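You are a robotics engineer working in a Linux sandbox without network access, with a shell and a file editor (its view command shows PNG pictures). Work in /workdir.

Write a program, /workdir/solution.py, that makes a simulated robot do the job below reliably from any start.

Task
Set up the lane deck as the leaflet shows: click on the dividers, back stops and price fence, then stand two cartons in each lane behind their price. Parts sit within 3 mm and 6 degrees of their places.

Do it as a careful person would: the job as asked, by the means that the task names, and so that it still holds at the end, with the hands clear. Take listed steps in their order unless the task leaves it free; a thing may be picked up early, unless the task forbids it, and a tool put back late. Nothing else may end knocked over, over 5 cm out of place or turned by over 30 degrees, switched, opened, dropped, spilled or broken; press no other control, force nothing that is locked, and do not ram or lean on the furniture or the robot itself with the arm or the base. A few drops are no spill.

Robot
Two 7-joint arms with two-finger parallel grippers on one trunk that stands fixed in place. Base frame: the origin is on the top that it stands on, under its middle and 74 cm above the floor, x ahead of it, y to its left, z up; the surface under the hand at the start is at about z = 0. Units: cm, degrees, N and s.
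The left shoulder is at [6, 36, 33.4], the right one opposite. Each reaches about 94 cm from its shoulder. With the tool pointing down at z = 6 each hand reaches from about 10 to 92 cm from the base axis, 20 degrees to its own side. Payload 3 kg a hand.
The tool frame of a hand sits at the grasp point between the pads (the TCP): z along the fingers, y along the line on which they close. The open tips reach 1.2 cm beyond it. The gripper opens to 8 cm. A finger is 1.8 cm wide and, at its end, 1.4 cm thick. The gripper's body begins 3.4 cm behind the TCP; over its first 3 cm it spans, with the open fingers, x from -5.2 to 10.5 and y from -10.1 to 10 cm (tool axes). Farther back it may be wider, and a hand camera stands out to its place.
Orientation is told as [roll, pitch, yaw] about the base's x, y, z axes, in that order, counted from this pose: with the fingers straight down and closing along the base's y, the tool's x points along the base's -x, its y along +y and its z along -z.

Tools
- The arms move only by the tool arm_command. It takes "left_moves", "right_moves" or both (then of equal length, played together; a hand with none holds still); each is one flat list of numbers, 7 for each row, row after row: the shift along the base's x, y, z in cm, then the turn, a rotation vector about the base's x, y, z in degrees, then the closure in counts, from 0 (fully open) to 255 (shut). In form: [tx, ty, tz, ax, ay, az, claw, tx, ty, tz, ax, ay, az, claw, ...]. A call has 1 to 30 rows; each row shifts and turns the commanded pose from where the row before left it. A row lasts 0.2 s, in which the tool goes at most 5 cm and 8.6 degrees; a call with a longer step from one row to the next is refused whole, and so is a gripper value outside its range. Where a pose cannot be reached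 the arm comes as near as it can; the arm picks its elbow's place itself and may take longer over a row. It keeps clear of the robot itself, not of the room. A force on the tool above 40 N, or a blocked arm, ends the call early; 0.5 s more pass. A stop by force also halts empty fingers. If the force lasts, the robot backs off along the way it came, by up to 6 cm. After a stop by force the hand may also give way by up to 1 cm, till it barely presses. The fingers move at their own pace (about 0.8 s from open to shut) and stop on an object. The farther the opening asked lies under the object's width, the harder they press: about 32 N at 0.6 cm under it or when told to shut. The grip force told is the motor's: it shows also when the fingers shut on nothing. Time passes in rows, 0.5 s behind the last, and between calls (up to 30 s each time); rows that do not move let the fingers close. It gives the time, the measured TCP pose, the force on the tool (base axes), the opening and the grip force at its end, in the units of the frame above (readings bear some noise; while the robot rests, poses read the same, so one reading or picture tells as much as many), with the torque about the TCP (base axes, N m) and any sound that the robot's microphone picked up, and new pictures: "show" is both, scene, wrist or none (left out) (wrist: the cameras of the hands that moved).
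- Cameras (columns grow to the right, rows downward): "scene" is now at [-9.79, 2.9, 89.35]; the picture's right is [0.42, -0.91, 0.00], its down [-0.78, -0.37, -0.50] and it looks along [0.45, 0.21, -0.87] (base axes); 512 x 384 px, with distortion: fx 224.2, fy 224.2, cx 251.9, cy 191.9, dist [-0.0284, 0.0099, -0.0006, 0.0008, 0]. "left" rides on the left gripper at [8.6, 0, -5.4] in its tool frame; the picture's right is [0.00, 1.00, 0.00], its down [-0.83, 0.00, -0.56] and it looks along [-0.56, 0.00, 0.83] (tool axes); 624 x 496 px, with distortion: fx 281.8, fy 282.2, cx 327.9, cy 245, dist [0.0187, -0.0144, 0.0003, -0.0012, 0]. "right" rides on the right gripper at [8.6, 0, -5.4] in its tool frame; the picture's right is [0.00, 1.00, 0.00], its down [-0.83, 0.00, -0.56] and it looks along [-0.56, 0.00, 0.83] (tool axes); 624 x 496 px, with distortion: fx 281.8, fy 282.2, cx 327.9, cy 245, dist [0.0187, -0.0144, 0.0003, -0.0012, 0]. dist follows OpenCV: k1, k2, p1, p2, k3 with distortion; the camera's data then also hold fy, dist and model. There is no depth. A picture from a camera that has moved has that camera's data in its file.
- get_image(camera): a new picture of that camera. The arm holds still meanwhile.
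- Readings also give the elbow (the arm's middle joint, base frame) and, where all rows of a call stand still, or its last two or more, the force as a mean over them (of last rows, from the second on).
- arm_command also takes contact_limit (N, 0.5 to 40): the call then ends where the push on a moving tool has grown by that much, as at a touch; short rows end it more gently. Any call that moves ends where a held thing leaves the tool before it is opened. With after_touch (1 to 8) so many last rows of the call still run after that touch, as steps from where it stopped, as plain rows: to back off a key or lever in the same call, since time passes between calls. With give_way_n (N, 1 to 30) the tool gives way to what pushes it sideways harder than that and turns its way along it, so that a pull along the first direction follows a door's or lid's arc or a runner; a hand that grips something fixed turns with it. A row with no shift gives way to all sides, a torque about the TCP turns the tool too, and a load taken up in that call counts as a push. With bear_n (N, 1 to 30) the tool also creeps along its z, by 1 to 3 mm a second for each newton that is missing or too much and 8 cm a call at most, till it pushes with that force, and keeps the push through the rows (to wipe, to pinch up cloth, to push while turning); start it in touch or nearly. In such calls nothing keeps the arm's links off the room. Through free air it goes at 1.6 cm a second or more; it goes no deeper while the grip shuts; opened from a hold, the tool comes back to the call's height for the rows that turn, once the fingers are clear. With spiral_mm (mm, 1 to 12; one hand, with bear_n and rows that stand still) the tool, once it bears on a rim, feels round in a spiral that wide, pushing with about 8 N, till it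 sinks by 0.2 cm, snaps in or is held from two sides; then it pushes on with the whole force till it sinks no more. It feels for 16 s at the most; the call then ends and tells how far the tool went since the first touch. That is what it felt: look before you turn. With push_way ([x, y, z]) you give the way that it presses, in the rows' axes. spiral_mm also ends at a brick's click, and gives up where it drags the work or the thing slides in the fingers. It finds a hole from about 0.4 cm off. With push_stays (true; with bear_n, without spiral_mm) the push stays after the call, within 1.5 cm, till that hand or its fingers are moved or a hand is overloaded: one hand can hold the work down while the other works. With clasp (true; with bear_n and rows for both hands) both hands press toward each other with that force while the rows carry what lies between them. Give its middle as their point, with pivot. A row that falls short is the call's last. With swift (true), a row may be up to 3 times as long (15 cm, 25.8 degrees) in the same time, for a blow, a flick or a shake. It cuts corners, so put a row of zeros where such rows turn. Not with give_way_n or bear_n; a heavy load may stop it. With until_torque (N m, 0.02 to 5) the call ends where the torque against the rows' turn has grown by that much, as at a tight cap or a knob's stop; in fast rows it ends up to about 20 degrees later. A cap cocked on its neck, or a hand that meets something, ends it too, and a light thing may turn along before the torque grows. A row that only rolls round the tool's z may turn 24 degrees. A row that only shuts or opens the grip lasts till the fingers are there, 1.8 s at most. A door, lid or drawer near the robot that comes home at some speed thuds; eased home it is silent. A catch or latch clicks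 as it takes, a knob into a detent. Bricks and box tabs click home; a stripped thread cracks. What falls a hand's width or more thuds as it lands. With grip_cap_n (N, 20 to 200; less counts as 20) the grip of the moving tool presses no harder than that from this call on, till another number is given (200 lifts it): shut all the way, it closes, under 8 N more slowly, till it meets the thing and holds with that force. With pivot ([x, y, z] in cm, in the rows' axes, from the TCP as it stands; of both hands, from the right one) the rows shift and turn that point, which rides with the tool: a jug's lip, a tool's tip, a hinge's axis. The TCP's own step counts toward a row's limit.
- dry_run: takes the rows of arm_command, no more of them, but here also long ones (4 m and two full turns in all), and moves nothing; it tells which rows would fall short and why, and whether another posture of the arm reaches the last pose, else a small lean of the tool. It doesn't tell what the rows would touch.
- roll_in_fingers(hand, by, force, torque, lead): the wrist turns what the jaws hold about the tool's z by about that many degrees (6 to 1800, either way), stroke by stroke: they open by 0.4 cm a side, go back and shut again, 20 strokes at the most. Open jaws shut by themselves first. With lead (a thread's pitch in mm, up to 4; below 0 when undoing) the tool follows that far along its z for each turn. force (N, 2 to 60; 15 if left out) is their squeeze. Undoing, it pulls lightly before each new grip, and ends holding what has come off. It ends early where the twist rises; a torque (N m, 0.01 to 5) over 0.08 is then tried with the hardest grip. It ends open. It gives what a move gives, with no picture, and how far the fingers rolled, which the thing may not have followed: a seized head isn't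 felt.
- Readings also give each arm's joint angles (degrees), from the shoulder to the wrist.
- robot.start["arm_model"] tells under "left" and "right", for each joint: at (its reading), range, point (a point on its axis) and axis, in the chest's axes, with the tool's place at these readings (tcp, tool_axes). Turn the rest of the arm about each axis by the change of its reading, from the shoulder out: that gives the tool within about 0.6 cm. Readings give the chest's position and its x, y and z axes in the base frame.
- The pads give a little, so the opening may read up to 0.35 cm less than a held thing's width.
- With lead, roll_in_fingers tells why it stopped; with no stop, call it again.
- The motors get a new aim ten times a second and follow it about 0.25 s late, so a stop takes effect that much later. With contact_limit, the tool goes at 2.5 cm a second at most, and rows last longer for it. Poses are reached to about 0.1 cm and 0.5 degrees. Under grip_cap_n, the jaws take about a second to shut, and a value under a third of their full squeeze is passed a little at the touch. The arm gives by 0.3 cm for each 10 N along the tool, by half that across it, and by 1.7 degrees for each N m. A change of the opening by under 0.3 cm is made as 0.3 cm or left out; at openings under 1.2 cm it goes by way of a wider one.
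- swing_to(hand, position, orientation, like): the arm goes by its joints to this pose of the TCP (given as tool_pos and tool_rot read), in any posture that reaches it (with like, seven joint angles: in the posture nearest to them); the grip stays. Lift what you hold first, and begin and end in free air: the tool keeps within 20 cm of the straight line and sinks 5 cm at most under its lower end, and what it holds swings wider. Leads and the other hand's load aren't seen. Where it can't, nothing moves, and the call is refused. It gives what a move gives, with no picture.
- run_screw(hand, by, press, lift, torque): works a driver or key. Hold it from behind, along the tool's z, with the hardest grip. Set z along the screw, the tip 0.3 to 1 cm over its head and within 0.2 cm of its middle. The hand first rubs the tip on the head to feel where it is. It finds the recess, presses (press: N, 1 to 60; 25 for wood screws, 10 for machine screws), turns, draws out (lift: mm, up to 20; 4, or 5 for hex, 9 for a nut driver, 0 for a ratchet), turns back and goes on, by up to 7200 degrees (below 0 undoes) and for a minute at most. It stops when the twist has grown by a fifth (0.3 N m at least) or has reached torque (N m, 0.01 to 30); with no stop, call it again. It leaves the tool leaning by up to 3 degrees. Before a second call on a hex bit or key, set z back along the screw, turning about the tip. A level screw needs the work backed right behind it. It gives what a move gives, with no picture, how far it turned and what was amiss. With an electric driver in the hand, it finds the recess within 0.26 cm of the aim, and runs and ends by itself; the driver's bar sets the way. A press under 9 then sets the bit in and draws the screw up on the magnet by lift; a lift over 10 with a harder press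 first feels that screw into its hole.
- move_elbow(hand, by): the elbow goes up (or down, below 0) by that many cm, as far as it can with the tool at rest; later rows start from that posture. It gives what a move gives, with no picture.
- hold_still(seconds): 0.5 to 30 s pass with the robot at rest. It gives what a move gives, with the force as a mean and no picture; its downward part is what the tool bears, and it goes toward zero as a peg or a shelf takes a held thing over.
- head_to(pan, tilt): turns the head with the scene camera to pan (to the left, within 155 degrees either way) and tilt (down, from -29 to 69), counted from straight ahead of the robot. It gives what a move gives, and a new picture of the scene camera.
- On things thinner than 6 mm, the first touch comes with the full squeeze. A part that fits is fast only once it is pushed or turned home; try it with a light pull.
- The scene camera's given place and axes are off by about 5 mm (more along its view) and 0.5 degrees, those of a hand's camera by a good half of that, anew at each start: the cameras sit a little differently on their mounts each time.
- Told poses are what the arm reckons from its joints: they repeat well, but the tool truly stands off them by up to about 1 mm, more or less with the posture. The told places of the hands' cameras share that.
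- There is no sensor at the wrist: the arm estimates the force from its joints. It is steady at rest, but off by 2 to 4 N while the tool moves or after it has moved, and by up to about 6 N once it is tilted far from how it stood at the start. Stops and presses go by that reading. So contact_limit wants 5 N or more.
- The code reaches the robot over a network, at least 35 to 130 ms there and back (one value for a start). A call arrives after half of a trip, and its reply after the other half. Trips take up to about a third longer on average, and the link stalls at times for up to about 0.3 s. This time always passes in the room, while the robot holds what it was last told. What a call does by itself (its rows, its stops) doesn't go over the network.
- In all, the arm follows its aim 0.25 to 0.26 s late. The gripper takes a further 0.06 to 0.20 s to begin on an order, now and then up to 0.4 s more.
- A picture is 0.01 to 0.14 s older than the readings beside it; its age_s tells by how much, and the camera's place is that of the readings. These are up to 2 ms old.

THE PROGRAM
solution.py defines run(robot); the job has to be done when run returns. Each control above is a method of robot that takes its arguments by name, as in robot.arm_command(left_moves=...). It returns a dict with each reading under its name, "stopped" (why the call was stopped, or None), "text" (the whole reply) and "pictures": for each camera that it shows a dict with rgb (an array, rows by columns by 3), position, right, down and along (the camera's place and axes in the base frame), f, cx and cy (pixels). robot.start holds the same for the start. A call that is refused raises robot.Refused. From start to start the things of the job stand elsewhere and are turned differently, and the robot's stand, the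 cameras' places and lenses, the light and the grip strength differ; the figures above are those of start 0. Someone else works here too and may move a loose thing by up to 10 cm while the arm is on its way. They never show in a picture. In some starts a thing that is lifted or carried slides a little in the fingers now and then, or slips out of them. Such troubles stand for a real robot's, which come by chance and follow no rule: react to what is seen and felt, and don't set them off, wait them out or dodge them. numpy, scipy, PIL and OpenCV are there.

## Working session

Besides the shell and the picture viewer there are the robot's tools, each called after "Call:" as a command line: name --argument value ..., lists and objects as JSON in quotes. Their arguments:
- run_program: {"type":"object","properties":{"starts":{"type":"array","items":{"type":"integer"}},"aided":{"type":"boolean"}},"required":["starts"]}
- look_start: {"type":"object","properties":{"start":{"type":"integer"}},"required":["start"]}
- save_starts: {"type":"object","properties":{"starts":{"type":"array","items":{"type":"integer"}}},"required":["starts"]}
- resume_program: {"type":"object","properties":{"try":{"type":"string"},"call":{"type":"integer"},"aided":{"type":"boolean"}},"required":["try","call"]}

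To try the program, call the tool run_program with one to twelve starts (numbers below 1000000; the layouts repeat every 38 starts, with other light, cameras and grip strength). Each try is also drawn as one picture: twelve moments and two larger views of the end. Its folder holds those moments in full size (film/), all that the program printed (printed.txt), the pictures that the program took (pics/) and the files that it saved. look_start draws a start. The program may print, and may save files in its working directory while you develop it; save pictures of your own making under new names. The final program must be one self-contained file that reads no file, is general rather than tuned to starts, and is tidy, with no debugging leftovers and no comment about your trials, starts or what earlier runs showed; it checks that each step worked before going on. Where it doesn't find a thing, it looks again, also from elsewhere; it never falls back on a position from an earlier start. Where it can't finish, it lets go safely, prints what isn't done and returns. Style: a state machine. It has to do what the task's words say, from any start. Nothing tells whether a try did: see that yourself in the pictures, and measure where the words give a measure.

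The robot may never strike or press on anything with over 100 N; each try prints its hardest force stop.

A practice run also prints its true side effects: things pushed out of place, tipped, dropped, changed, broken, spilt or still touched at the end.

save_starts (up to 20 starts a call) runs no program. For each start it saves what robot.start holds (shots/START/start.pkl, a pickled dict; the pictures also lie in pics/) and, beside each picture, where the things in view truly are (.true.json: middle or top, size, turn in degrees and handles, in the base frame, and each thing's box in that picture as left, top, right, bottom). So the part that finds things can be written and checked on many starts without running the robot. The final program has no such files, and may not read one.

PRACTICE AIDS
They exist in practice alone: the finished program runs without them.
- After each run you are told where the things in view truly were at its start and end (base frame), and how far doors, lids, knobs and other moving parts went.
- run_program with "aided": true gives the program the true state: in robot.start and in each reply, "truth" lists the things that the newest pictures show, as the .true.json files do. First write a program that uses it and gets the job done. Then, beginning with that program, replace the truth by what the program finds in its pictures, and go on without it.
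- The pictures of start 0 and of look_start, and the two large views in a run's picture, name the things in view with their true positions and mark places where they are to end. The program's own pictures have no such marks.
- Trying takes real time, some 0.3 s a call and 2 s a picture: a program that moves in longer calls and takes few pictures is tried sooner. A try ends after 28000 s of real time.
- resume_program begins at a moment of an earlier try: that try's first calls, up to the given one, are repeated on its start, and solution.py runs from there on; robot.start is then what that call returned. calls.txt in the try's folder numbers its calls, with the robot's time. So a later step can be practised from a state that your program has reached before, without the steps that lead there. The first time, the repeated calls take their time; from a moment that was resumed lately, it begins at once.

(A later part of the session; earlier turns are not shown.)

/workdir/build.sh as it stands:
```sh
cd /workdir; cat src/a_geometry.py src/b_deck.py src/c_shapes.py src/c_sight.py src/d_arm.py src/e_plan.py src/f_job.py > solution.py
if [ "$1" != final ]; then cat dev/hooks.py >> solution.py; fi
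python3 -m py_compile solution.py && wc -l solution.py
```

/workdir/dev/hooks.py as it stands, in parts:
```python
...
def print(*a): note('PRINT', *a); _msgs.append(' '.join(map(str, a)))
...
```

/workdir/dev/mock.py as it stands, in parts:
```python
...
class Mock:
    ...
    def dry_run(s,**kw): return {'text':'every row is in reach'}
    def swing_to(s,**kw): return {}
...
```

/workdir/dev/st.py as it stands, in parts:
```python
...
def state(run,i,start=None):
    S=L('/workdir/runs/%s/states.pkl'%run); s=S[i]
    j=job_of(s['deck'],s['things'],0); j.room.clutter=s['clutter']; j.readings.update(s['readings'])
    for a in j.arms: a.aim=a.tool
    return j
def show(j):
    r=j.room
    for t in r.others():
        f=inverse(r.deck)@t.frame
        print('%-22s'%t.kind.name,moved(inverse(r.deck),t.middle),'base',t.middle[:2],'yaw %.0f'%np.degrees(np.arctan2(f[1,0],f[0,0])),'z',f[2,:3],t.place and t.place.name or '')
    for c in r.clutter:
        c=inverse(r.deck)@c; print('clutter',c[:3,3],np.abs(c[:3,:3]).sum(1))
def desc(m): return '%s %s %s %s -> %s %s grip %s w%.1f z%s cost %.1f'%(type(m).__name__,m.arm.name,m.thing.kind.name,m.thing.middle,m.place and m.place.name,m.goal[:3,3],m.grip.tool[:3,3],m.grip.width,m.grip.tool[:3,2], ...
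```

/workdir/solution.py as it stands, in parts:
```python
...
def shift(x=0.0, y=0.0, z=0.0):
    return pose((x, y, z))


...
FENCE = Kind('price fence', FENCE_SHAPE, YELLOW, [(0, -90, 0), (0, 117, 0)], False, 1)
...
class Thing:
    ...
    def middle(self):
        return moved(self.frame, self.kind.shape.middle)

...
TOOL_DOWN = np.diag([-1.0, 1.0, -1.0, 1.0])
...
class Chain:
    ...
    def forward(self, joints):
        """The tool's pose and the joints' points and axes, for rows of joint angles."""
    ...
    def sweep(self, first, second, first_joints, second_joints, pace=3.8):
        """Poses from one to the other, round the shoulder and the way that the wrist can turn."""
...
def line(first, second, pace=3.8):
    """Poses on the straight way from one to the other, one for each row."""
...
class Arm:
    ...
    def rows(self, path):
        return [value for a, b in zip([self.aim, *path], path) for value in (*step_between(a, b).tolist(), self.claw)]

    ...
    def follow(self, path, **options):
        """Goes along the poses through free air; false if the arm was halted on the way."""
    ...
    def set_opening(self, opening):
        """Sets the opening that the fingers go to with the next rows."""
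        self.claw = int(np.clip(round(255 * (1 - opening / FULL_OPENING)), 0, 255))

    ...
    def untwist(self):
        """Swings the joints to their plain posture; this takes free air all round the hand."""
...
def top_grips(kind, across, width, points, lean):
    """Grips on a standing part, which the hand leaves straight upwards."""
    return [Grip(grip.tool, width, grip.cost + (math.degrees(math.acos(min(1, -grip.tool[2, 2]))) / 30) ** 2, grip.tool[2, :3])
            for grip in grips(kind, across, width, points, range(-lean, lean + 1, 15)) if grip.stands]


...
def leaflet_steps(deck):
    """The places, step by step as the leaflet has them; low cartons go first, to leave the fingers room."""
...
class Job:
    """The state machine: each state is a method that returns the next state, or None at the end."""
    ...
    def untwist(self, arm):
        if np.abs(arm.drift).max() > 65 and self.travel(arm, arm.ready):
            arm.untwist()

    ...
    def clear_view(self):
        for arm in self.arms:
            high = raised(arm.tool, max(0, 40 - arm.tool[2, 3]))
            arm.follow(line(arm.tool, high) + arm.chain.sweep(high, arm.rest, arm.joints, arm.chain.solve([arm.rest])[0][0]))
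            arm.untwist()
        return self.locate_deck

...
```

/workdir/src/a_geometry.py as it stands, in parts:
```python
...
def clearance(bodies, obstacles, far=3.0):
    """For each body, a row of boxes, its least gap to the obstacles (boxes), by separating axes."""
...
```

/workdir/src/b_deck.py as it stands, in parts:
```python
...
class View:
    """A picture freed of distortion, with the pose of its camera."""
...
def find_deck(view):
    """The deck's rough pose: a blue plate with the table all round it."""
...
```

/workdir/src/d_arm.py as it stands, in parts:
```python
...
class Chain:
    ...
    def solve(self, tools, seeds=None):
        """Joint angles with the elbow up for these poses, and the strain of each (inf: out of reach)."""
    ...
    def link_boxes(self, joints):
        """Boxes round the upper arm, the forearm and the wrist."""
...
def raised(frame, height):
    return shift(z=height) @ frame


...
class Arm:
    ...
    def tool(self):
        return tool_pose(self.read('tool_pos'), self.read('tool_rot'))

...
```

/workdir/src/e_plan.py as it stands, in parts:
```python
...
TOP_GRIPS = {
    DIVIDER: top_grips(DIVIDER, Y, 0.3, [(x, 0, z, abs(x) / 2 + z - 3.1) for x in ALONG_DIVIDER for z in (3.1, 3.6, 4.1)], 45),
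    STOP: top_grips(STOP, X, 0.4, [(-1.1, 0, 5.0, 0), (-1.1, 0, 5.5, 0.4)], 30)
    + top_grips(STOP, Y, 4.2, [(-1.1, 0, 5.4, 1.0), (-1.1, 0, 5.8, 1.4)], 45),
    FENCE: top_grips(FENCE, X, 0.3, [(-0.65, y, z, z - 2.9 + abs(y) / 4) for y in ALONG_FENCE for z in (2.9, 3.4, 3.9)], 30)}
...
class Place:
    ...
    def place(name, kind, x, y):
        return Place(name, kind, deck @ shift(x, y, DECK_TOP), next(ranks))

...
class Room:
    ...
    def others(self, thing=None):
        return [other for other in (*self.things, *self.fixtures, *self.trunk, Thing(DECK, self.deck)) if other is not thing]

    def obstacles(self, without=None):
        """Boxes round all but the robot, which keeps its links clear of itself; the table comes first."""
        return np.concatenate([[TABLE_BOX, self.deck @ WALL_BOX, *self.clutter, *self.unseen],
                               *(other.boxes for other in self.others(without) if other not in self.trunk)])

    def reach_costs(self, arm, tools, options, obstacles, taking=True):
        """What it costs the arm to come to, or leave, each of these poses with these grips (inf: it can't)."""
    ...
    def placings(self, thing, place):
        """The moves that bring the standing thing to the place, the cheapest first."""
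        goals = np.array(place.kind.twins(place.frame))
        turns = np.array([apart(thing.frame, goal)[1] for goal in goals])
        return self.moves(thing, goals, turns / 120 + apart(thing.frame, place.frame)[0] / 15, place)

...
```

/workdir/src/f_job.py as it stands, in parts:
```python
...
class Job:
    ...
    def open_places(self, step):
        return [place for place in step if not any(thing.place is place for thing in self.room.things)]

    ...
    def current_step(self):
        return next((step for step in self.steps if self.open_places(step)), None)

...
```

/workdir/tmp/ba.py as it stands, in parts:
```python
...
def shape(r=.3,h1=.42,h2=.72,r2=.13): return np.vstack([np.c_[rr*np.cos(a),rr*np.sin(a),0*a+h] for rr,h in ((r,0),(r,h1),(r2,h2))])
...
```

```bash
cd /workdir && c() { sed -E 's/ q \[/ q[/; s/STOPPED stopped in row/STOP/' | cut -c1-230; }; sed -n 385,425p runs/026_start8/notes.txt | grep -v "agree" | c; echo ....; grep -n "PLAN" runs/026_start8/notes.txt | sed -n '10,36p' | cut -c1-200
```

```text
  #263 picture 45 left
  #265 arm_c left rows=15 t=424.5 [48.11, 29.17, 7.94] [-0.1, 0.2, -103.5] F [-0.5, 0.8, 1.8] w 2.0 e 62.38 q[-26, 14, 31, 150, -23, 20, -78]
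  #266 picture 46 left
  #267 arm_c left rows=3 t=427.0 [48.22, 29.06, 5.87] [-0.2, 0.2, -104.4] F [0.2, 0.7, 1.2] w 2.0 e 61.19 q[-23, 18, 27, 149, -28, 17, -74]
  #268 arm_c left rows=6 t=428.8 [48.16, 29.14, 2.86] [-0.2, 0.2, -104.4] F [0.0, 0.6, 0.6] w 2.0 e 59.3 q[-18, 23, 20, 147, -35, 14, -69]
STATE grip 
  #269 arm_c left rows=1 t=429.9 [48.15, 29.14, 2.87] [-0.2, 0.2, -104.4] F [0.2, 0.9, 0.9] w 0.26 e 59.4 q[-18, 23, 20, 147, -35, 14, -69]
STATE carry 
  #270 arm_c left rows=30 t=437.1 [47.69, 36.34, 21.82] [-0.3, 0.1, 44.7] F [-1.5, -0.5, 0.8] w 0.26 e 64.49 q[-56, -21, 57, 150, 26, 45, 25]
  #271 arm_c left rows=15 t=440.7 [47.72, 38.48, 4.67] [-0.2, 0.1, 89.4] F [-0.5, 0.9, 0.8] w 0.26 e 59.52 q[-133, -25, 139, 148, 52, 20, 48]
STATE aim 
  #272 picture 47 left
  AIM price fence slide [ 0.01  0.03  0.   -0.    0.05  0.17] deck [0. 0. 0. 0. 0. 0.]
STATE stand 
  #273 arm_c left rows=1 t=442.4 [47.71, 38.46, 4.67] [-0.2, 0.0, 89.9] F [-0.1, 1.2, 0.1] w 0.26 e 59.43 q[-132, -25, 139, 148, 52, 21, 49]
  #274 arm_c left rows=2 t=443.5 [47.76, 38.45, 4.11] [-0.2, 0.0, 90.0] F [1.0, 0.1, 0.1] w 0.26 e 58.9 q[-132, -26, 139, 147, 55, 21, 47]
  #275 arm_c left rows=5 t=445.1 [47.75, 38.45, 2.85] [-0.2, 0.0, 89.9] F [-1.3, 1.1, 2.7] w 0.26 e 57.7 q[-132, -30, 140, 145, 61, 22, 43]
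STATE release 
  #276 arm_c left rows=1 t=446.1 [47.75, 38.46, 2.85] [-0.2, 0.0, 89.9] F [-0.8, 1.2, 1.1] w 1.44 e 57.7 q[-132, -30, 140, 145, 61, 22, 43]
  #277 arm_c left rows=4 t=447.6 [47.72, 38.46, 7.78] [-0.2, 0.0, 89.9] F [0.0, 0.8, 0.2] w 1.44 e 60.92 q[-120, -22, 125, 149, 48, 25, 53]
STATE choose 12
  #279 arm_c left rows=13 t=452.1 [47.96, 28.11, 43.41] [-0.1, 0.1, 0.0] F [-0.5, 1.1, 0.5] w 7.96 e 63.49 q[-38, -32, 39, 127, 20, 80, -7]
  #280 move_ left rows=0 t=453.5 [47.97, 28.02, 43.42] [-0.1, 0.1, 0.2] F [0.5, 0.6, 1.1] w 7.96 e 65.09 q[-17, -26, 23, 128, 11, 77, 2]
  #281 swing left rows=0 t=455.1 [48.02, 28.03, 43.41] [-0.1, 0.1, 0.2] F [-0.6, -1.1, 1.9] w 7.96 e 65.61 q[10, -24, 1, 128, 0, 76, 11]
  #283 arm_c left rows=20 t=460.1 [11.91, 90.06, 39.41] [0.1, 0.1, 69.8] F [-0.2, -0.2, 0.1] w 7.96 e 65.3 q[-22, -6, -60, 112, -5, 70, -10]
  #284 swing left rows=0 t=462.6 [11.92, 90.03, 39.39] [0.3, -0.1, 69.7] F [-0.9, 0.1, 1.5] w 7.96 e 65.42 q[-73, -3, -10, 113, -1, 70, -14]
  PLAN Move right price fence [48.36 36.88  1.7 ] -> price fence [25.74 30.94  1.4 ] grip [-0.65 -1.6   3.4 ] 0.3 z [ 0.    0.26 -0.97] cost 12.4 cpu 1.9
STATE approach 
  #287 arm_c right rows=30 t=470.6 [42.81, 6.03, 26.36] [16.5, 11.7, -9.3] F [1.0, -1.0, 0.6] w 7.99 e 63.81 q[-26, 12, 72, 127, 11, 42, 48]
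  #288 arm_c right rows=10 t=473.2 [50.84, 30.66, 18.04] [20.6, 14.1, 5.1] F [1.1, 0.5, 1.6] w 7.99 e 41.6 q[28, 65, 44, 57, -17, 62, 54]
  #289 move_ right rows=0 t=474.7 [50.85, 30.64, 18.04] [20.6, 14.2, 5.1] F [0.8, 0.9, 1.8] w 7.99 e 43.68 q[40, 58, 20, 57, 8, 61, 44]
  #290 picture 48 right
PRINT price fence: the hand did not get there
STATE search_near 
  #292 arm_c right rows=30 t=486.7 [33.12, -62.68, 34.47] [5.6, 3.9, -50.1] F [1.3, 0.9, 0.1] w 7.99 e 64.5 q[-22, -31, -23, 144, -6, 68, 11]
  #293 arm_c right rows=10 t=489.5 [12.08, -90.02, 39.39] [0.1, 0.0, -70.0] F [1.9, -1.0, 1.8] w 7.99 e 65.29 q[-30, -5, -52, 113, -4, 70, -11]
  #294 swing right rows=0 t=491.8 [12.06, -90.03, 39.42] [0.0, 0.0, -70.0] F [1.0, -0.4, 2.8] w 7.99 e 65.39 q[-77, -3, -7, 113, 0, 70, -13]
  #296 arm_c left rows=18 t=496.5 [51.67, 36.91, 26.86] [-0.2, 20.0, 0.0] F [-0.4, 1.2, 0.4] w 7.96 e 65.0 q[-32, 0, 31, 125, 0, 74, -1]
  #297 picture 49 left
  #299 arm_c left rows=11 t=499.9 [47.02, 32.16, 20.65] [-0.3, -4.6, 75.4] F [1.0, 1.2, 1.8] w 7.96 e 65.3 q[-38, -17, 47, 153, 12, 38, 73]
....
382:  PLAN Move left price fence [47.76 30.96  1.7 ] -> None [48.36 36.88  0.  ] grip [-0.65  1.6   2.9 ] 0.3 z [ 0.  0. -1.] cost 1.4 cpu 20.4
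412:  PLAN Move right price fence [48.36 36.88  1.7 ] -> price fence [25.74 30.94  1.4 ] grip [-0.65 -1.6   3.4 ] 0.3 z [ 0.    0.26 -0.97] cost 12.4 cpu 1.9
454:  PLAN Move right price fence [48.38 36.78  1.7 ] -> price fence [25.74 30.94  1.4 ] grip [-0.65 -1.6   3.4 ] 0.3 z [ 0.    0.26 -0.97] cost 16.3 cpu 1.9
496:  PLAN Move right price fence [48.38 36.73  1.7 ] -> price fence [25.74 30.94  1.4 ] grip [-0.65 -1.6   3.4 ] 0.3 z [ 0.    0.26 -0.97] cost 20.3 cpu 1.8
537:  PLAN Move right price fence [48.38 36.73  1.7 ] -> price fence [25.74 30.94  1.4 ] grip [-0.65 -1.6   3.4 ] 0.3 z [ 0.    0.26 -0.97] cost 24.3 cpu 1.7
577:  PLAN Move right price fence [48.37 36.75  1.7 ] -> price fence [25.74 30.94  1.4 ] grip [-0.65 -1.6   3.4 ] 0.3 z [ 0.    0.26 -0.97] cost 28.3 cpu 1.7
616:  PLAN Move right price fence [48.37 36.74  1.7 ] -> price fence [25.74 30.94  1.4 ] grip [-0.65 -1.6   3.4 ] 0.3 z [ 0.    0.26 -0.97] cost 32.3 cpu 1.8
686:  PLAN Move left flush block carton [51.05  7.33  3.5 ] -> rear flush block carton [32.43 27.07  1.4 ] grip [0.  0.  6.3] 5.5 z [ 0.26  0.   -0.97] cost 4.1 cpu 2.1
717:  PLAN Move right moth ball carton [35.18  6.22  3.7 ] -> rear moth ball carton [31.51 19.37  1.4 ] grip [0.  0.  7.2] 5.5 z [ 0.  0. -1.] cost 3.3 cpu 2.3
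747:  PLAN Move right air freshener carton [21.61  6.07  3.9 ] -> rear air freshener carton [31.85 34.77  1.4 ] grip [0.  0.  7.6] 5.5 z [-0.26  0.   -0.97] cost 5.4 cpu 2.1
776:  PLAN Move left rose soap carton [44.56  4.61  4.25] -> rear rose soap carton [31.27 42.47  1.4 ] grip [0.  0.  8.5] 2.8 z [ 0.    0.71 -0.71] cost 7.4 cpu 2.9
832:  PLAN Move right flush block carton [54.15 -7.34  3.5 ] -> front flush block carton [28.53 27.08  1.4 ] grip [0.  0.  5.7] 5.5 z [ 0.  0. -1.] cost 7.3 cpu 2.3
880:  PLAN Move right flush block carton [54.01 -6.96  3.5 ] -> front flush block carton [28.53 27.08  1.4 ] grip [0.  0.  5.7] 5.5 z [ 0.  0. -1.] cost 7.3 cpu 1.2
905:  PLAN Move right moth ball carton [32.25 -1.78  3.7 ] -> front moth ball carton [28.21 19.38  1.4 ] grip [0.  0.  7.2] 5.5 z [ 0.  0. -1.] cost 5.9 cpu 0.6
949:  PLAN Move left air freshener carton [24.64 -7.15  3.9 ] -> None [27.24 -5.07  0.  ] grip [0.  0.  6.5] 5.5 z [ 0.  0. -1.] cost 1.5 cpu 7.1
982:  PLAN Move right air freshener carton [27.24 -5.07  3.9 ] -> front air freshener carton [28.35 34.78  1.4 ] grip [0.  0.  7.6] 5.5 z [ 0.  0. -1.] cost 11.2 cpu 6.1
1031:  PLAN Move left rose soap carton [43.49 -4.53  4.25] -> None [42.26  0.89  0.  ] grip [0.  0.  7.2] 5.5 z [ 0.  0. -1.] cost 1.3 cpu 6.8
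1068:  PLAN Move left rose soap carton [42.26  0.89  4.25] -> None [48.31 18.88  0.  ] grip [0.  0.  7.2] 5.5 z [ 0.  0. -1.] cost 1.4 cpu 9.2
1099:  PLAN Move left rose soap carton [48.31 18.88  4.25] -> None [48.32 24.88  0.  ] grip [0.  0.  7.2] 5.5 z [ 0.  0. -1.] cost 0.6 cpu 7.2
1129:  PLAN Move left rose soap carton [48.32 24.88  4.25] -> None [48.34 30.88  0.  ] grip [0.  0.  7.2] 5.5 z [ 0.  0. -1.] cost 0.4 cpu 7.7
1159:  PLAN Move right rose soap carton [48.34 30.88  4.25] -> None [48.32 24.88  0.  ] grip [0.  0.  7.2] 5.5 z [ 0.  0. -1.] cost 1.4 cpu 7.2
1195:  PLAN Move left rose soap carton [48.32 24.88  4.25] -> None [48.34 30.88  0.  ] grip [0.  0.  7.2] 5.5 z [ 0.  0. -1.] cost 0.4 cpu 6.6
1228:  PLAN Move right rose soap carton [48.34 30.88  4.25] -> None [48.32 24.88  0.  ] grip [0.  0.  7.2] 5.5 z [ 0.  0. -1.] cost 1.4 cpu 6.7
1264:  PLAN Move left rose soap carton [48.32 24.88  4.25] -> None [48.34 30.88  0.  ] grip [0.  0.  7.2] 5.5 z [ 0.  0. -1.] cost 0.4 cpu 6.9
1293:  PLAN Move right rose soap carton [48.34 30.88  4.25] -> None [48.32 24.88  0.  ] grip [0.  0.  7.2] 5.5 z [ 0.  0. -1.] cost 1.4 cpu 6.9
1329:  PLAN Move left rose soap carton [48.32 24.88  4.25] -> None [48.34 30.88  0.  ] grip [0.  0.  7.2] 5.5 z [ 0.  0. -1.] cost 0.4 cpu 6.6
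1358:  PLAN Move right rose soap carton [48.34 30.88  4.25] -> None [48.32 24.88  0.  ] grip [0.  0.  7.2] 5.5 z [ 0.  0. -1.] cost 1.4 cpu 7.0
```

```bash
cd /workdir && c() { sed -E 's/ q \[/ q[/; s/STOPPED stopped in row/STOP/' | cut -c1-230; }; sed -n 345,420p runs/026_start9/notes.txt | grep -v "agree" | c
```

```text
STATE choose 11
  PLAN Push left price fence [47.58 36.11  1.7 ] -> None [45.08 36.11 -0.  ] grip [-3.98 -2.02  1.55] 8.0 z [ 0. -0. -1.] cost 3.5 cpu 25.0
STATE approach 
  #234 arm_c left rows=6 t=389.3 [49.97, 36.1, 19.17] [0.0, 15.1, 0.0] F [1.0, 0.8, -0.3] w 8.01 e 64.71 q[-12, 2, 12, 137, 0, 57, 0]
  #235 picture 45 left
  #237 arm_c left rows=5 t=391.2 [50.9, 39.16, 6.51] [-0.1, 0.0, -0.1] F [1.6, 0.5, -0.7] w 8.01 e 61.38 q[-13, 17, 8, 146, -7, 18, 1]
  #238 picture 46 left
    TRUTH approach price fence off(tool) [-0.02  0.19 -0.  ] tilt 0 yaw 105.0 mine 105.4 
  #239 arm_c left rows=3 t=392.8 [50.88, 39.28, 4.51] [-0.2, 0.0, -0.1] F [1.7, -1.4, -1.5] w 8.01 e 60.3 q[-12, 20, 6, 145, -8, 15, 2]
  #240 arm_c left rows=6 t=394.5 [50.86, 39.26, 1.53] [-0.2, 0.0, -0.1] F [0.6, -1.0, 2.1] w 8.01 e 58.41 q[-10, 25, 4, 144, -9, 11, 3]
STATE push 
  #241 arm_c left rows=8 t=396.7 [46.85, 39.13, 1.51] [-0.2, 0.0, -0.1] F [2.2, -0.5, 1.0] w 8.01 e 59.4 q[-10, 23, 3, 151, -10, 7, 3]
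  #242 arm_c left rows=1 t=397.4 [47.35, 39.12, 1.49] [-0.1, 0.0, -0.1] F [1.5, -0.2, 0.9] w 8.01 e 59.31 q[-10, 23, 4, 150, -10, 7, 3]
  #243 arm_c left rows=4 t=398.8 [47.25, 39.13, 6.46] [-0.2, 0.0, 0.0] F [0.9, 1.1, -2.1] w 8.01 e 62.29 q[-14, 13, 8, 153, -6, 14, 0]
PRINT price fence: it had to be pushed into the open
STATE search_near 
  #245 arm_c left rows=8 t=401.2 [48.47, 36.12, 26.94] [-0.2, 19.8, 0.0] F [0.2, 1.0, -0.2] w 8.01 e 65.61 q[-12, -5, 12, 132, 1, 73, -1]
  #246 picture 47 left
  #248 arm_c left rows=11 t=404.3 [43.86, 31.37, 20.66] [-0.1, -5.0, 75.2] F [1.1, 0.7, -0.6] w 8.01 e 65.5 q[-21, -20, 32, 158, 8, 38, 78]
  #249 picture 48 left
  #251 arm_c left rows=9 t=407.1 [43.78, 35.87, 21.22] [-0.1, 5.1, 9.5] F [3.5, 1.2, -0.6] w 8.01 e 65.99 q[-12, -16, 12, 155, 6, 46, 5]
  #252 picture 49 left
  #254 arm_c left rows=11 t=410.2 [43.4, 40.73, 20.65] [0.0, -4.8, -70.2] F [-0.2, 0.3, 0.4] w 8.01 e 66.0 q[-1, -18, -8, 159, 4, 38, -82]
  #255 picture 50 left
  #257 arm_c left rows=13 t=413.8 [49.32, 38.49, 20.72] [-0.2, -5.0, -150.0] F [2.1, -1.7, 0.8] w 8.01 e 65.7 q[12, -6, -16, 145, 0, 45, -154]
  #258 picture 51 left
STATE choose 12
  #260 arm_c left rows=30 t=424.2 [13.16, 88.26, 38.7] [-0.2, -0.2, 62.7] F [1.7, -0.9, -1.0] w 8.01 e 65.59 q[-52, -6, -29, 117, -3, 69, -17]
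  #261 arm_c left rows=1 t=425.0 [11.96, 89.95, 39.35] [0.1, 0.1, 70.2] F [1.9, -0.1, -2.2] w 8.01 e 65.39 q[-53, -3, -30, 113, -2, 70, -12]
  #262 swing left rows=0 t=426.5 [11.91, 89.89, 39.38] [0.2, 0.1, 70.0] F [1.3, 0.1, 0.4] w 8.01 e 65.39 q[-69, -3, -14, 113, -1, 70, -13]
  #263 dry_run right hand would fall short: row 27, 28, 29, 30 (row 27: the arm would meet the other arm; short by 2.2 cm and 20.0 degrees; no clear posture reaches the last pose from here; it does with the tool turned by [21.0, 2
  #264 dry_run right hand would fall short: row 27, 28, 29, 30 (row 27: the arm would meet the other arm; short by 2.3 cm and 20.0 degrees; no clear posture reaches the last pose from here; it does with the tool turned by [21.0, 2
  #265 dry_run right hand would fall short: row 27, 28, 29, 30 (row 27: the arm would meet the other arm; short by 2.3 cm and 20.0 degrees; no clear posture reaches the last pose from here; it does with the tool turned by [21.0, 2
  #266 dry_run right hand would fall short: row 26, 27, 28, 29, 30 (row 26: the arm would meet the other arm; short by 0.6 cm and 5.0 degrees; no clear posture reaches the last pose from here; it does with the tool turned by [21.0
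  #267 dry_run right hand would fall short: row 27, 28, 29, 30 (row 27: the arm would meet the other arm; short by 0.5 cm and 4.0 degrees; no clear posture reaches the last pose from here; it does with the tool turned by [11.0, 10
  #268 dry_run right hand would fall short: row 27, 28, 29, 30 (row 27: the arm would meet the other arm; short by 1.4 cm and 11.0 degrees; no clear posture reaches the last pose from here; it does with the tool turned by [11.0, 1
  #269 dry_run right hand would fall short: row 27, 28, 29, 30 (row 27: the arm would meet the other arm; short by 0.5 cm and 4.0 degrees; no clear posture reaches the last pose from here; it does with the tool turned by [0.0, 14.
  #270 dry_run right hand would fall short: row 27, 28, 29, 30 (row 27: the arm would meet the other arm; short by 1.3 cm and 10.0 degrees; no clear posture reaches the last pose from here; it does with the tool turned by [0.0, 14
PRINT no way to set the price fence
STATE search_table 
  #272 arm_c left rows=19 t=466.2 [41.24, 30.96, 30.83] [-0.1, 10.1, 0.3] F [0.3, 0.3, -0.8] w 8.01 e 64.3 q[-24, -30, 30, 147, 16, 71, -6]
  #273 picture 52 left
```

```bash
cd /workdir && cat > tmp/q14.py <<'E'
from dev.st import *
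import collections
d=collections.defaultdict(list)
for s in range(38):
    st=L('/workdir/shots/%d/start.pkl'%s); deck=find_deck(View(st['pictures']['scene']))
    d[None if deck is None else (int(round((deck[0,3]-3.4)/5)*5+3),int(round((deck[1,3]-1)/5)*5+1))].append(s)
for k in sorted(d,key=str): print(k,d[k])
E
python3 tmp/q14.py; grep "dry_run" runs/026_start9/notes.txt | head -8; grep "dry_run" runs/026_start8/notes.txt | cut -c1-330 | awk '{ $1=""; print }' | cut -c1-150 | sort | uniq -c | sort -rn | head -20
```

```text
(28, -4) [24]
(28, 16) [18]
(28, 6) [21]
(33, -4) [2, 3, 4, 7, 32]
(33, 1) [1, 14, 15, 17, 20, 25, 34, 37]
(33, 11) [6, 19, 22, 23, 26, 29, 30, 33, 36]
(33, 21) [0, 5, 11, 12, 13, 16, 27, 35]
(33, 31) [8, 9]
(33, 6) [10, 28, 31]
  #263 dry_run right hand would fall short: row 27, 28, 29, 30 (row 27: the arm would meet the other arm; short by 2.2 cm and 20.0 degrees; no clear posture reaches the last pose from here; it does with the tool turned by [21.0, 20.0, -5.0] degrees about the base axes)
  #264 dry_run right hand would fall short: row 27, 28, 29, 30 (row 27: the arm would meet the other arm; short by 2.3 cm and 20.0 degrees; no clear posture reaches the last pose from here; it does with the tool turned by [21.0, 20.0, -5.0] degrees about the base axes)
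  #265 dry_run right hand would fall short: row 27, 28, 29, 30 (row 27: the arm would meet the other arm; short by 2.3 cm and 20.0 degrees; no clear posture reaches the last pose from here; it does with the tool turned by [21.0, 20.0, -5.0] degrees about the base axes)
  #266 dry_run right hand would fall short: row 26, 27, 28, 29, 30 (row 26: the arm would meet the other arm; short by 0.6 cm and 5.0 degrees; no clear posture reaches the last pose from here; it does with the tool turned by [21.0, 20.0, -5.0] degrees about the base axes)
  #267 dry_run right hand would fall short: row 27, 28, 29, 30 (row 27: the arm would meet the other arm; short by 0.5 cm and 4.0 degrees; no clear posture reaches the last pose from here; it does with the tool turned by [11.0, 10.0, -3.0] degrees about the base axes)
  #268 dry_run right hand would fall short: row 27, 28, 29, 30 (row 27: the arm would meet the other arm; short by 1.4 cm and 11.0 degrees; no clear posture reaches the last pose from here; it does with the tool turned by [11.0, 10.0, -3.0] degrees about the base axes)
  #269 dry_run right hand would fall short: row 27, 28, 29, 30 (row 27: the arm would meet the other arm; short by 0.5 cm and 4.0 degrees; no clear posture reaches the last pose from here; it does with the tool turned by [0.0, 14.0, -4.0] degrees about the base axes)
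  #270 dry_run right hand would fall short: row 27, 28, 29, 30 (row 27: the arm would meet the other arm; short by 1.3 cm and 10.0 degrees; no clear posture reaches the last pose from here; it does with the tool turned by [0.0, 14.0, -4.0] degrees about the base axes)
     38  dry_run right hand would fall short: row 27, 28, 29, 30 (row 27: the arm would meet the other arm; short by 1.1 cm and 0.0 degrees; no clear posture 
     22  dry_run right hand would fall short: row 28, 29, 30 (row 28: the arm would meet the other arm; short by 6.6 cm and 0.0 degrees; no clear posture reac
     18  dry_run right hand would fall short: row 27, 28, 29, 30 (row 27: the arm would meet the other arm; short by 3.3 cm and 0.0 degrees; no clear posture 
     15  dry_run right hand would fall short: row 27, 28, 29, 30 (row 27: the arm would meet the other arm; short by 2.2 cm and 0.0 degrees; no clear posture 
     12  dry_run right hand would fall short: row 26, 27, 28, 29, 30 (row 26: the arm would meet the other arm; short by 3.3 cm and 0.0 degrees; no clear post
     12  dry_run right hand would fall short: row 25, 26, 27, 28, 29, 30 (row 25: the arm would meet the other arm; short by 2.1 cm and 0.0 degrees; no clear 
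      9  dry_run right hand would fall short: row 27, 28, 29, 30 (row 27: the arm would meet the other arm; short by 0.8 cm and 0.0 degrees; no clear posture 
      8  dry_run right hand would fall short: row 26, 27, 28, 29, 30 (row 26: the arm would meet the other arm; short by 2.2 cm and 0.0 degrees; no clear post
      7  dry_run right hand would fall short: row 27, 28, 29, 30 (row 27: the arm would meet the other arm; short by 1.0 cm and 0.0 degrees; no clear posture 
      7  dry_run right hand would fall short: row 27, 28, 29, 30 (row 27: the arm would meet the other arm; short by 0.7 cm and 0.0 degrees; no clear posture 
      6  dry_run right hand would fall short: row 26, 27, 28, 29, 30 (row 26: the arm would meet the other arm; short by 2.0 cm and 0.0 degrees; no clear post
      6  dry_run right hand would fall short: row 25, 26, 27, 28, 29, 30 (row 25: the arm would meet the other arm; short by 1.1 cm and 0.0 degrees; no clear 
      6  dry_run right hand would fall short: row 25, 26, 27, 28, 29, 30 (row 25: the arm would meet the other arm; short by 0.8 cm and 0.0 degrees; no clear 
      5  dry_run right hand would fall short: row 28, 29, 30 (row 28: the arm would meet the other arm; short by 6.8 cm and 0.0 degrees; no clear posture reac
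      4  dry_run right hand would fall short: row 28, 29, 30 (row 28: the arm would meet the other arm; short by 6.3 cm and 0.0 degrees; no clear posture reac
      4  dry_run right hand would fall short: row 27, 28, 29, 30 (row 27: the arm would meet the other arm; short by 1.2 cm and 0.0 degrees; no clear posture 
      4  dry_run right hand would fall short: row 26, 27, 28, 29, 30 (row 26: the arm would meet the other arm; short by 1.1 cm and 0.0 degrees; no clear post
      4  dry_run right hand would fall short: row 26, 27, 28, 29, 30 (row 26: the arm would meet the other arm; short by 1.0 cm and 0.0 degrees; no clear post
      4  dry_run right hand would fall short: row 25, 26, 27, 28, 29, 30 (row 25: the arm would meet the other arm; short by 1.0 cm and 0.0 degrees; no clear 
      3  dry_run right hand would fall short: row 28, 29, 30 (row 28: the arm would meet the other arm; short by 6.9 cm and 0.0 degrees; no clear posture reac
```

```bash
cd /workdir && grep -n "STATE choose" runs/026_start8/notes.txt | sed -n '26,34p' | tr '\n' ' '; cat > tmp/q15.py <<'E'
from dev.st import *
import sys
def why(j,a,thing,frame,G,taking=False):
    r=j.room
    names=['table','wall']+['clutter']*len(r.clutter)+[o.kind.name+(':'+o.place.name[:5] if o.place else '') for o in r.others(thing) if o not in r.trunk for b in o.boxes]
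    ob=r.obstacles(thing); allb=np.array([*ob,*r.trunk_boxes]); names2=names+['trunk%d'%i for i in range(len(r.trunk_boxes))]
    for g in G:
        T=frame@g.tool; H=T@(g.hand_before if taking else g.hand_after)
        Gp=np.array([clearance(H[:,None],[o],3) for o in allb]).T; aa,b=np.unravel_index(Gp.argmin(),Gp.shape)
        q,s=a.chain.solve([T,raised(T,5),raised(T,10)]); Lk=a.chain.link_boxes(q)[0,1:]
        G2=np.array([clearance(Lk[:,None],[o],3) for o in ob]).T; a2,b2=np.unravel_index(G2.argmin(),G2.shape)
        print('  ',a.name[0],g.width,g.tool[:3,3],'z',T[:3,2],'x',T[:3,0],'%.2f h%d %s'%(Gp.min(),aa,names2[b]),q[0].round(),s.round(1),'%.2f l%d %s'%(G2.min(),a2,names[b2]), r.reach_costs(a,[T],[g],ob,taking).round(1))
if __name__=='__main__':
    j=state('026_start8',int(sys.argv[1])); r=j.room; show(j)
    t=[t for t in r.things if not t.place][0]; pl=j.open_places(j.current_step())[0]; print(pl.name,pl.frame[:3,3])
    why(j,j.arms[0],t,pl.frame,[g for g in TOP_GRIPS[t.kind] if g.tool[2,3]>8.2 and g.width>5])
    why(j,j.arms[0],t,pl.frame,[g for g in TOP_GRIPS[t.kind] if g.tool[2,3]>8.2 and g.width<5])
    for m in r.placings(t,pl)[:12]: print(desc(m))
E
python3 tmp/q15.py 34 | cut -c1-200
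```

```text
879:STATE choose 25 904:STATE choose 26 930:STATE choose 27 973:STATE choose 28 1016:STATE choose 29 1057:STATE choose 30 1091:STATE choose 31 1123:STATE choose 32 1153:STATE choose 33 rose soap carton       [15.   -6.    4.25] base [48.32 24.88] yaw 0 z [0. 0. 1.] 
rose soap carton       [-2.1  11.55  5.65] base [31.27 42.47] yaw 180 z [0. 0. 1.] rear rose soap carton
air freshener carton   [-5.    3.85  5.3 ] base [28.35 34.78] yaw 180 z [0. 0. 1.] front air freshener carton
air freshener carton   [-1.5   3.85  5.3 ] base [31.85 34.77] yaw 0 z [0. 0. 1.] rear air freshener carton
flush block carton     [-0.9  -3.85  4.9 ] base [32.43 27.07] yaw 180 z [0. 0. 1.] rear flush block carton
moth ball carton       [ -1.8  -11.55   5.1 ] base [31.51 19.37] yaw 0 z [0. 0. 1.] rear moth ball carton
moth ball carton       [ -5.1  -11.55   5.1 ] base [28.21 19.38] yaw 0 z [0. 0. 1.] front moth ball carton
back stop              [ 0.9  11.55  4.2 ] base [34.27 42.47] yaw 0 z [0. 0. 1.] back stop 1
back stop              [1.7  3.85 4.2 ] base [35.05 34.76] yaw 0 z [0. 0. 1.] back stop 2
back stop              [ 2.5  -3.85  4.2 ] base [35.83 27.06] yaw 0 z [0. 0. 1.] back stop 3
back stop              [  1.3  -11.55   4.2 ] base [34.61 19.36] yaw 0 z [0. 0. 1.] back stop 4
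divider                [  0.  -15.4   3.4] base [33.3  15.52] yaw 0 z [0. 0. 1.] divider 5
divider                [ 0.  -7.7  3.4] base [33.32 23.22] yaw 0 z [0. 0. 1.] divider 4
divider                [ 0.  15.4  3.4] base [33.38 46.32] yaw 180 z [0. 0. 1.] divider 1
divider                [0.  7.7 3.4] base [33.36 38.62] yaw 0 z [0. 0. 1.] divider 2
divider                [0.  0.  3.4] base [33.34 30.92] yaw 0 z [0. 0. 1.] divider 3
price fence            [-7.6  0.   3.1] base [25.74 30.94] yaw 0 z [0. 0. 1.] price fence
flush block carton     [-4.8  -3.85  4.9 ] base [28.53 27.08] yaw 180 z [0. 0. 1.] front flush block carton
leaflet                [ 33.14 -11.01  13.25] base [66.45 19.82] yaw -3 z [0. 0. 1.] 
head's pole            [-33.25 -31.01  42.5 ] base [0. 0.] yaw 0 z [0. 0. 1.] 
arm's foot             [-31.2    5.01   7.  ] base [ 2.16 36.01] yaw 0 z [0. 0. 1.] 
arm's foot             [-30.97 -66.99   7.  ] base [  2.18 -35.99] yaw 0 z [0. 0. 1.] 
deck                   [-0.95  0.    0.7 ] base [32.39 30.92] yaw 0 z [0. 0. 1.] 
clutter [-28. -92.  10.] [ 2. 38. 10.]
clutter [-24. -93.  10.] [ 2. 37. 10.]
clutter [-20. -93.  10.] [ 2. 37. 10.]
clutter [-16. -99.  10.] [ 2. 31. 10.]
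clutter [-12. -99.  10.] [ 2. 31. 10.]
clutter [ -8.  -92.5  10. ] [ 2.  37.5 10. ]
clutter [ -4.  -92.5  10. ] [ 2.  37.5 10. ]
clutter [  0.  -92.5  10. ] [ 2.  37.5 10. ]
clutter [  4.  -92.5  10. ] [ 2.  37.5 10. ]
clutter [  8.  -92.5  10. ] [ 2.  37.5 10. ]
clutter [ 12.  -92.5  10. ] [ 2.  37.5 10. ]
clutter [ 16.  -92.5  14. ] [ 2.  37.5 14. ]
clutter [ 20. -94.  14.] [ 2. 36. 14.]
clutter [ 24. -95.  14.] [ 2. 35. 14.]
clutter [ 28. -93.  14.] [ 2. 37. 14.]
clutter [ 32. -93.  14.] [ 2. 37. 14.]
clutter [ 36. -93.  14.] [ 2. 37. 14.]
front rose soap carton [28.17 42.48  1.4 ]
   l 5.5 [0.  0.  8.3] z [ 0.71 -0.   -0.71] x [-0.71  0.   -0.71] -4.99 h10 trunk5 [ -10.  -34.  -14.  172.  149.   20. -173.] [inf inf inf] 3.00 l0 table [inf]
   l 5.5 [0.  0.  8.3] z [ 0.71 -0.   -0.71] x [ 0.71 -0.    0.71] -4.99 h10 trunk5 [   5.  -55.  160.  172.  160.   19. -195.] [inf inf inf] 2.44 l0 table [inf]
   l 5.5 [0.  0.  8.3] z [ 0.5  -0.   -0.87] x [-0.87  0.   -0.5 ] -3.11 h10 trunk5 [ -14.  -30.   17.  172.  135.   10. -130.] [inf inf inf] 3.00 l0 table [inf]
   l 5.5 [0.  0.  8.3] z [ 0.5  -0.   -0.87] x [ 0.87 -0.    0.5 ] -3.11 h10 trunk5 [-160.  -95. -105.  172.  -80.  155. -205.] [inf inf inf] 3.00 l0 table [inf]
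   l 5.5 [0.  0.  8.3] z [ 0.26 -0.   -0.97] x [-0.97  0.   -0.26] 0.24 h4 air freshener carton:front [ -1. -95.  16. 172.  20.  70. -14.] [inf inf inf] 3.00 l0 table [inf]
   l 5.5 [0.  0.  8.3] z [ 0.26 -0.   -0.97] x [ 0.97 -0.    0.26] 0.24 h1 air freshener carton:front [ -22.  -95.   -1.  172.    5.   66. -203.] [inf inf inf] 3.00 l0 table [inf]
   l 5.5 [0.  0.  8.3] z [ 0.  0. -1.] x [-1.  0.  0.] 0.40 h3 air freshener carton:front [-16. -36.   0. 172.   0.  25. -16.] [inf inf inf] 3.00 l0 table [inf]
   l 5.5 [0.  0.  8.3] z [ 0.  0. -1.] x [ 1. -0.  0.] 0.40 h0 air freshener carton:front [ -16.  -36.    0.  172.    0.   25. -196.] [inf inf inf] 3.00 l0 table [inf]
   l 5.5 [0.  0.  8.3] z [-0.26  0.   -0.97] x [-0.97  0.    0.26] 0.24 h4 air freshener carton:front [-14. -15.  -1. 172.  -8.  33.  -8.] [inf inf inf] 3.00 l0 table [inf]
   l 5.5 [0.  0.  8.3] z [-0.26  0.   -0.97] x [ 0.97 -0.   -0.26] 0.24 h1 air freshener carton:front [ -14.  -15.   -1.  172.   -8.   33. -188.] [inf inf inf] 3.00 l0 table [inf]
   l 5.5 [0.  0.  8.3] z [-0.5   0.   -0.87] x [-0.87  0.    0.5 ] 0.00 h4 air freshener carton:front [-12.  -5.  -0. 166.  -9.  49.  -5.] [0.6 0.5 0.1] 3.00 l0 table [inf]
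   l 5.5 [0.  0.  8.3] z [-0.5   0.   -0.87] x [ 0.87 -0.   -0.5 ] 0.00 h1 air freshener carton:front [ -12.   -5.   -0.  166.   -9.   49. -185.] [0.6 0.5 0.2] 3.00 l0 table [inf]
   l 5.5 [0.  0.  8.3] z [-0.71  0.   -0.71] x [-0.71  0.    0.71] 0.00 h4 air freshener carton:front [-10.   5.  -1. 156.  -9.  64.  -4.] [0. 0. 0.] 3.00 l0 table [inf]
   l 5.5 [0.  0.  8.3] z [-0.71  0.   -0.71] x [ 0.71 -0.   -0.71] 0.00 h1 air freshener carton:front [ -10.    5.   -1.  156.   -9.   64. -184.] [0. 0. 0.] 3.00 l0 table [inf]
   l 2.8 [0.  0.  8.5] z [-0.   -0.71 -0.71] x [ 0.    0.71 -0.71] -1.50 h0 rose soap carton:rear  [ -39.   -3.    2.  167.   43.   56. -165.] [0.8 1.3 1. ] 3.00 l0 table [inf]
   l 2.8 [0.  0.  8.5] z [-0.   -0.71 -0.71] x [-0.   -0.71  0.71] -1.50 h3 rose soap carton:rear  [-39.  -3.   2. 167.  43.  56.  15.] [0.8 1.3 1. ] 3.00 l0 table [inf]
   l 2.8 [0.  0.  8.5] z [-0.   -0.5  -0.87] x [ 0.    0.87 -0.5 ] -1.50 h0 rose soap carton:rear  [ -31.  -12.    3.  172.   43.   41. -157.] [inf inf inf] 3.00 l0 table [inf]
   l 2.8 [0.  0.  8.5] z [-0.   -0.5  -0.87] x [-0.   -0.87  0.5 ] -1.50 h3 rose soap carton:rear  [-31. -12.   3. 172.  43.  41.  23.] [inf inf inf] 3.00 l0 table [inf]
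   l 2.8 [0.  0.  8.5] z [-0.   -0.26 -0.97] x [ 0.    0.97 -0.26] -1.44 h0 rose soap carton:rear  [ -24.  -21.    8.  172.   37.   29. -142.] [inf inf inf] 3.00 l0 table [inf]
   l 2.8 [0.  0.  8.5] z [-0.   -0.26 -0.97] x [-0.   -0.97  0.26] -1.44 h3 rose soap carton:rear  [-24. -21.   8. 172.  37.  29.  38.] [inf inf inf] 3.00 l0 table [inf]
   l 2.8 [0.  0.  8.5] z [ 0.  0. -1.] x [0. 1. 0.] -1.25 h0 rose soap carton:rear  [ -16.  -37.    0.  172.    0.   26. -106.] [inf inf inf] 3.00 l0 table [inf]
   l 2.8 [0.  0.  8.5] z [ 0.  0. -1.] x [-0. -1.  0.] -1.25 h3 rose soap carton:rear  [-16. -37.   0. 172.   0.  26.  74.] [inf inf inf] 3.00 l0 table [inf]
   l 2.8 [0.  0.  8.5] z [ 0.    0.26 -0.97] x [0.   0.97 0.26] -1.44 h0 rose soap carton:rear  [ -7. -30. -16. 172. -55.  27. -61.] [inf inf inf] 3.00 l0 table [inf]
   l 2.8 [0.  0.  8.5] z [ 0.    0.26 -0.97] x [-0.   -0.97 -0.26] -1.44 h3 rose soap carton:rear  [-10. -32. -11. 172. -49.  27. 115.] [inf inf inf] 3.00 l0 table [inf]
   l 2.8 [0.  0.  8.5] z [ 0.    0.5  -0.87] x [0.   0.87 0.5 ] -1.50 h0 rose soap carton:rear  [ -2. -20.  -6. 172. -69.  34. -35.] [inf inf inf] 3.00 l0 table [inf]
   l 2.8 [0.  0.  8.5] z [ 0.    0.5  -0.87] x [-0.   -0.87 -0.5 ] -1.50 h3 rose soap carton:rear  [-28. -34.  40. 172. -24.  24. 115.] [inf inf inf] 3.00 l0 table [inf]
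   l 2.8 [0.  0.  8.5] z [ 0.    0.71 -0.71] x [0.   0.71 0.71] -1.50 h0 rose soap carton:rear  [ 10. -11.  -3. 172. -71.  49. -18.] [inf inf inf] 3.00 l0 table [inf]
   l 2.8 [0.  0.  8.5] z [ 0.    0.71 -0.71] x [-0.   -0.71 -0.71] -2.18 h8 air freshener carton:front [ -2. -10.  11. 172. -69.  48. 115.] [inf inf inf] 3.00 l0 table [inf]
Move right rose soap carton [48.32 24.88  4.25] -> front rose soap carton [28.17 42.48  1.4 ] grip [0.  0.  8.3] w5.5 z[ 0.26  0.   -0.97] cost 16.4
Move right rose soap carton [48.32 24.88  4.25] -> front rose soap carton [28.17 42.48  1.4 ] grip [0.  0.  8.3] w5.5 z[ 0.26  0.   -0.97] cost 16.4
Move right rose soap carton [48.32 24.88  4.25] -> front rose soap carton [28.17 42.48  1.4 ] grip [0.  0.  8.3] w5.5 z[-0.26  0.   -0.97] cost 17.9
```

```bash
cd /workdir && cat > tmp/exp6.py <<'E'

def run(robot):
    import pickle
    job = Job(robot); job.clear_view(); L, R = job.arms
    deck = shift(33.4, 31); steps = leaflet_steps(deck)
    R.follow(R.chain.sweep(R.tool, R.ready, R.joints, R.chain.solve([R.ready])[0][0])); R.untwist()
    G = top_grips(FENCE, X, 0.3, [(-0.65, y, 3.4, 0) for y in (1.6, -1.6, -3.5, -6)], 15)
    cases = [('fence', steps[2][0].frame, g) for g in G]
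    for pl in steps[4][2:]:
        h = pl.kind.shape.middle[2] * 2
        cases += [(pl.name, pl.frame, g) for g in top_grips(pl.kind, Y, 5.5, [(0, 0, h - 0.2, 0)], 15)]
    out = []
    for q1 in (-84, -45, -20, 0, 19):
        q = np.array([q1, 0, -84 - q1, 112, 0, 68, -14.0]); T = L.chain.forward(q[None])[0][0]
        rot = Rotation.from_matrix((T @ TOOL_DOWN)[:3, :3]).as_euler('xyz', degrees=True)
        r = robot.swing_to(hand='left', position=T[:3, 3].tolist(), orientation=rot.tolist(), like=q.tolist())
        print(q1, T[:3, 3].round(1), rot.round(1), r['left_joint angles'], r['time'])
        r = robot.hold_still(seconds=2); print(r['left_joint angles'])
        row = ''
        for name, F, g in cases:
            T = F @ g.tool; up = raised(T, 8)
            path = R.chain.sweep(R.tool, up, R.joints, R.chain.solve([up])[0][0])
            path = [path[i] for i in np.unique(np.linspace(0, len(path) - 1, 20).round().astype(int))] + line(up, T, 2.0) + [T] * 2
            R.set_opening(g.after)
            try: text = robot.dry_run(right_moves=R.rows(path))['text']
            except robot.Refused as e: text = 'REFUSED %s' % e
            out.append((q1, name, g.tool, T, len(path), text))
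    pickle.dump(out, open('exp.pkl', 'wb'))
E
sh build.sh final && cat tmp/exp6.py >> solution.py
```

```text
2089 solution.py
```

Call:
run_program --starts '[8]' --aided true

```text
start 8: the program ran to its end; ended at 75 s after 197 calls; force stops 0; side effects: none; picture: runs/027_start8/film.png
truly, at the start (base frame, cm): rose soap carton middle [44.7, 4.6, 4.3], turned -93.0 degrees; rose soap carton middle [43.6, -4.4, 4.3], turned -97.0 degrees; air freshener carton middle [21.7, 6.1, 3.9], turned -85.0 degrees; air freshener carton middle [24.7, -7.0, 3.9], turned -73.0 degrees; flush block carton middle [51.1, 7.4, 3.5], turned -103.0 degrees; flush block carton middle [54.3, -7.2, 3.5], turned -93.0 degrees; moth ball carton middle [35.3, 6.2, 3.7], turned -85.0 degrees; moth ball carton middle [32.4, -1.6, 3.7], turned -73.0 degrees; lane divider middle [18.1, 60.2, 2.0], turned -123.0 degrees; lane divider middle [27.2, 69.9, 2.0], turned -73.0 degrees; lane divider middle [32.0, 63.3, 2.0], turned -83.0 degrees; lane divider middle [31.5, 57.1, 2.0], turned -92.0 degrees; lane divider middle [27.5, 53.7, 2.0], turned -89.0 degrees; back stop middle [42.8, 69.7, 2.8], turned -70.0 degrees; back stop middle [56.0, 46.6, 2.8], turned -81.0 degrees; back stop middle [53.3, 70.5, 2.8], turned -91.0 degrees
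truly, at the end (base frame, cm): rose soap carton middle [44.7, 4.6, 4.3], turned -93.0 degrees; rose soap carton middle [43.6, -4.4, 4.3], turned -97.0 degrees; air freshener carton middle [21.7, 6.1, 3.9], turned -85.0 degrees; air freshener carton middle [24.7, -7.0, 3.9], turned -73.0 degrees; flush block carton middle [51.1, 7.4, 3.5], turned -103.0 degrees; flush block carton middle [54.3, -7.2, 3.5], turned -93.0 degrees; moth ball carton middle [35.3, 6.2, 3.7], turned -85.0 degrees; moth ball carton middle [32.4, -1.6, 3.7], turned -73.0 degrees; lane divider middle [18.1, 60.2, 2.0], turned -123.0 degrees; lane divider middle [27.2, 69.9, 2.0], turned -73.0 degrees; lane divider middle [32.0, 63.3, 2.0], turned -83.0 degrees; lane divider middle [31.5, 57.1, 2.0], turned -92.0 degrees; lane divider middle [27.5, 53.7, 2.0], turned -89.0 degrees; back stop middle [42.8, 69.7, 2.8], turned -70.0 degrees; back stop middle [56.0, 46.6, 2.8], turned -81.0 degrees; back stop middle [53.3, 70.5, 2.8], turned -91.0 degrees
-84 [11.8 91.4 37.6] [-0.  0. 70.] [-75.4, 0.0, -8.5, 111.9, 0.0, 68.2, -14.2] 25.3
[-75.4, -0.1, -8.5, 112.0, 0.0, 68.2, -14.2]
-45 [11.8 91.4 37.6] [-0.  0. 70.] [-75.5, 0.1, -8.6, 111.9, 0.0, 68.1, -14.3] 35.5
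[-75.5, 0.1, -8.6, 111.9, 0.0, 68.1, -14.3]
-20 [11.8 91.4 37.6] [-0.  0. 70.] [-75.5, 0.1, -8.6, 111.9, 0.0, 68.1, -14.3] 45.5
[-75.5, 0.1, -8.6, 111.9, 0.0, 68.1, -14.3]
0 [11.8 91.4 37.6] [-0.  0. 70.] [-75.5, 0.1, -8.6, 111.9, 0.0, 68.1, -14.3] 56.2
[-75.5, 0.1, -8.6, 111.9, 0.0, 68.1, -14.3]
19 [11.8 91.4 37.6] [-0.  0. 70.] [-75.5, 0.1, -8.6, 111.9, 0.0, 68.1, -14.3] 67.4
[-75.5, 0.1, -8.6, 111.9, 0.0, 68.1, -14.3]
```

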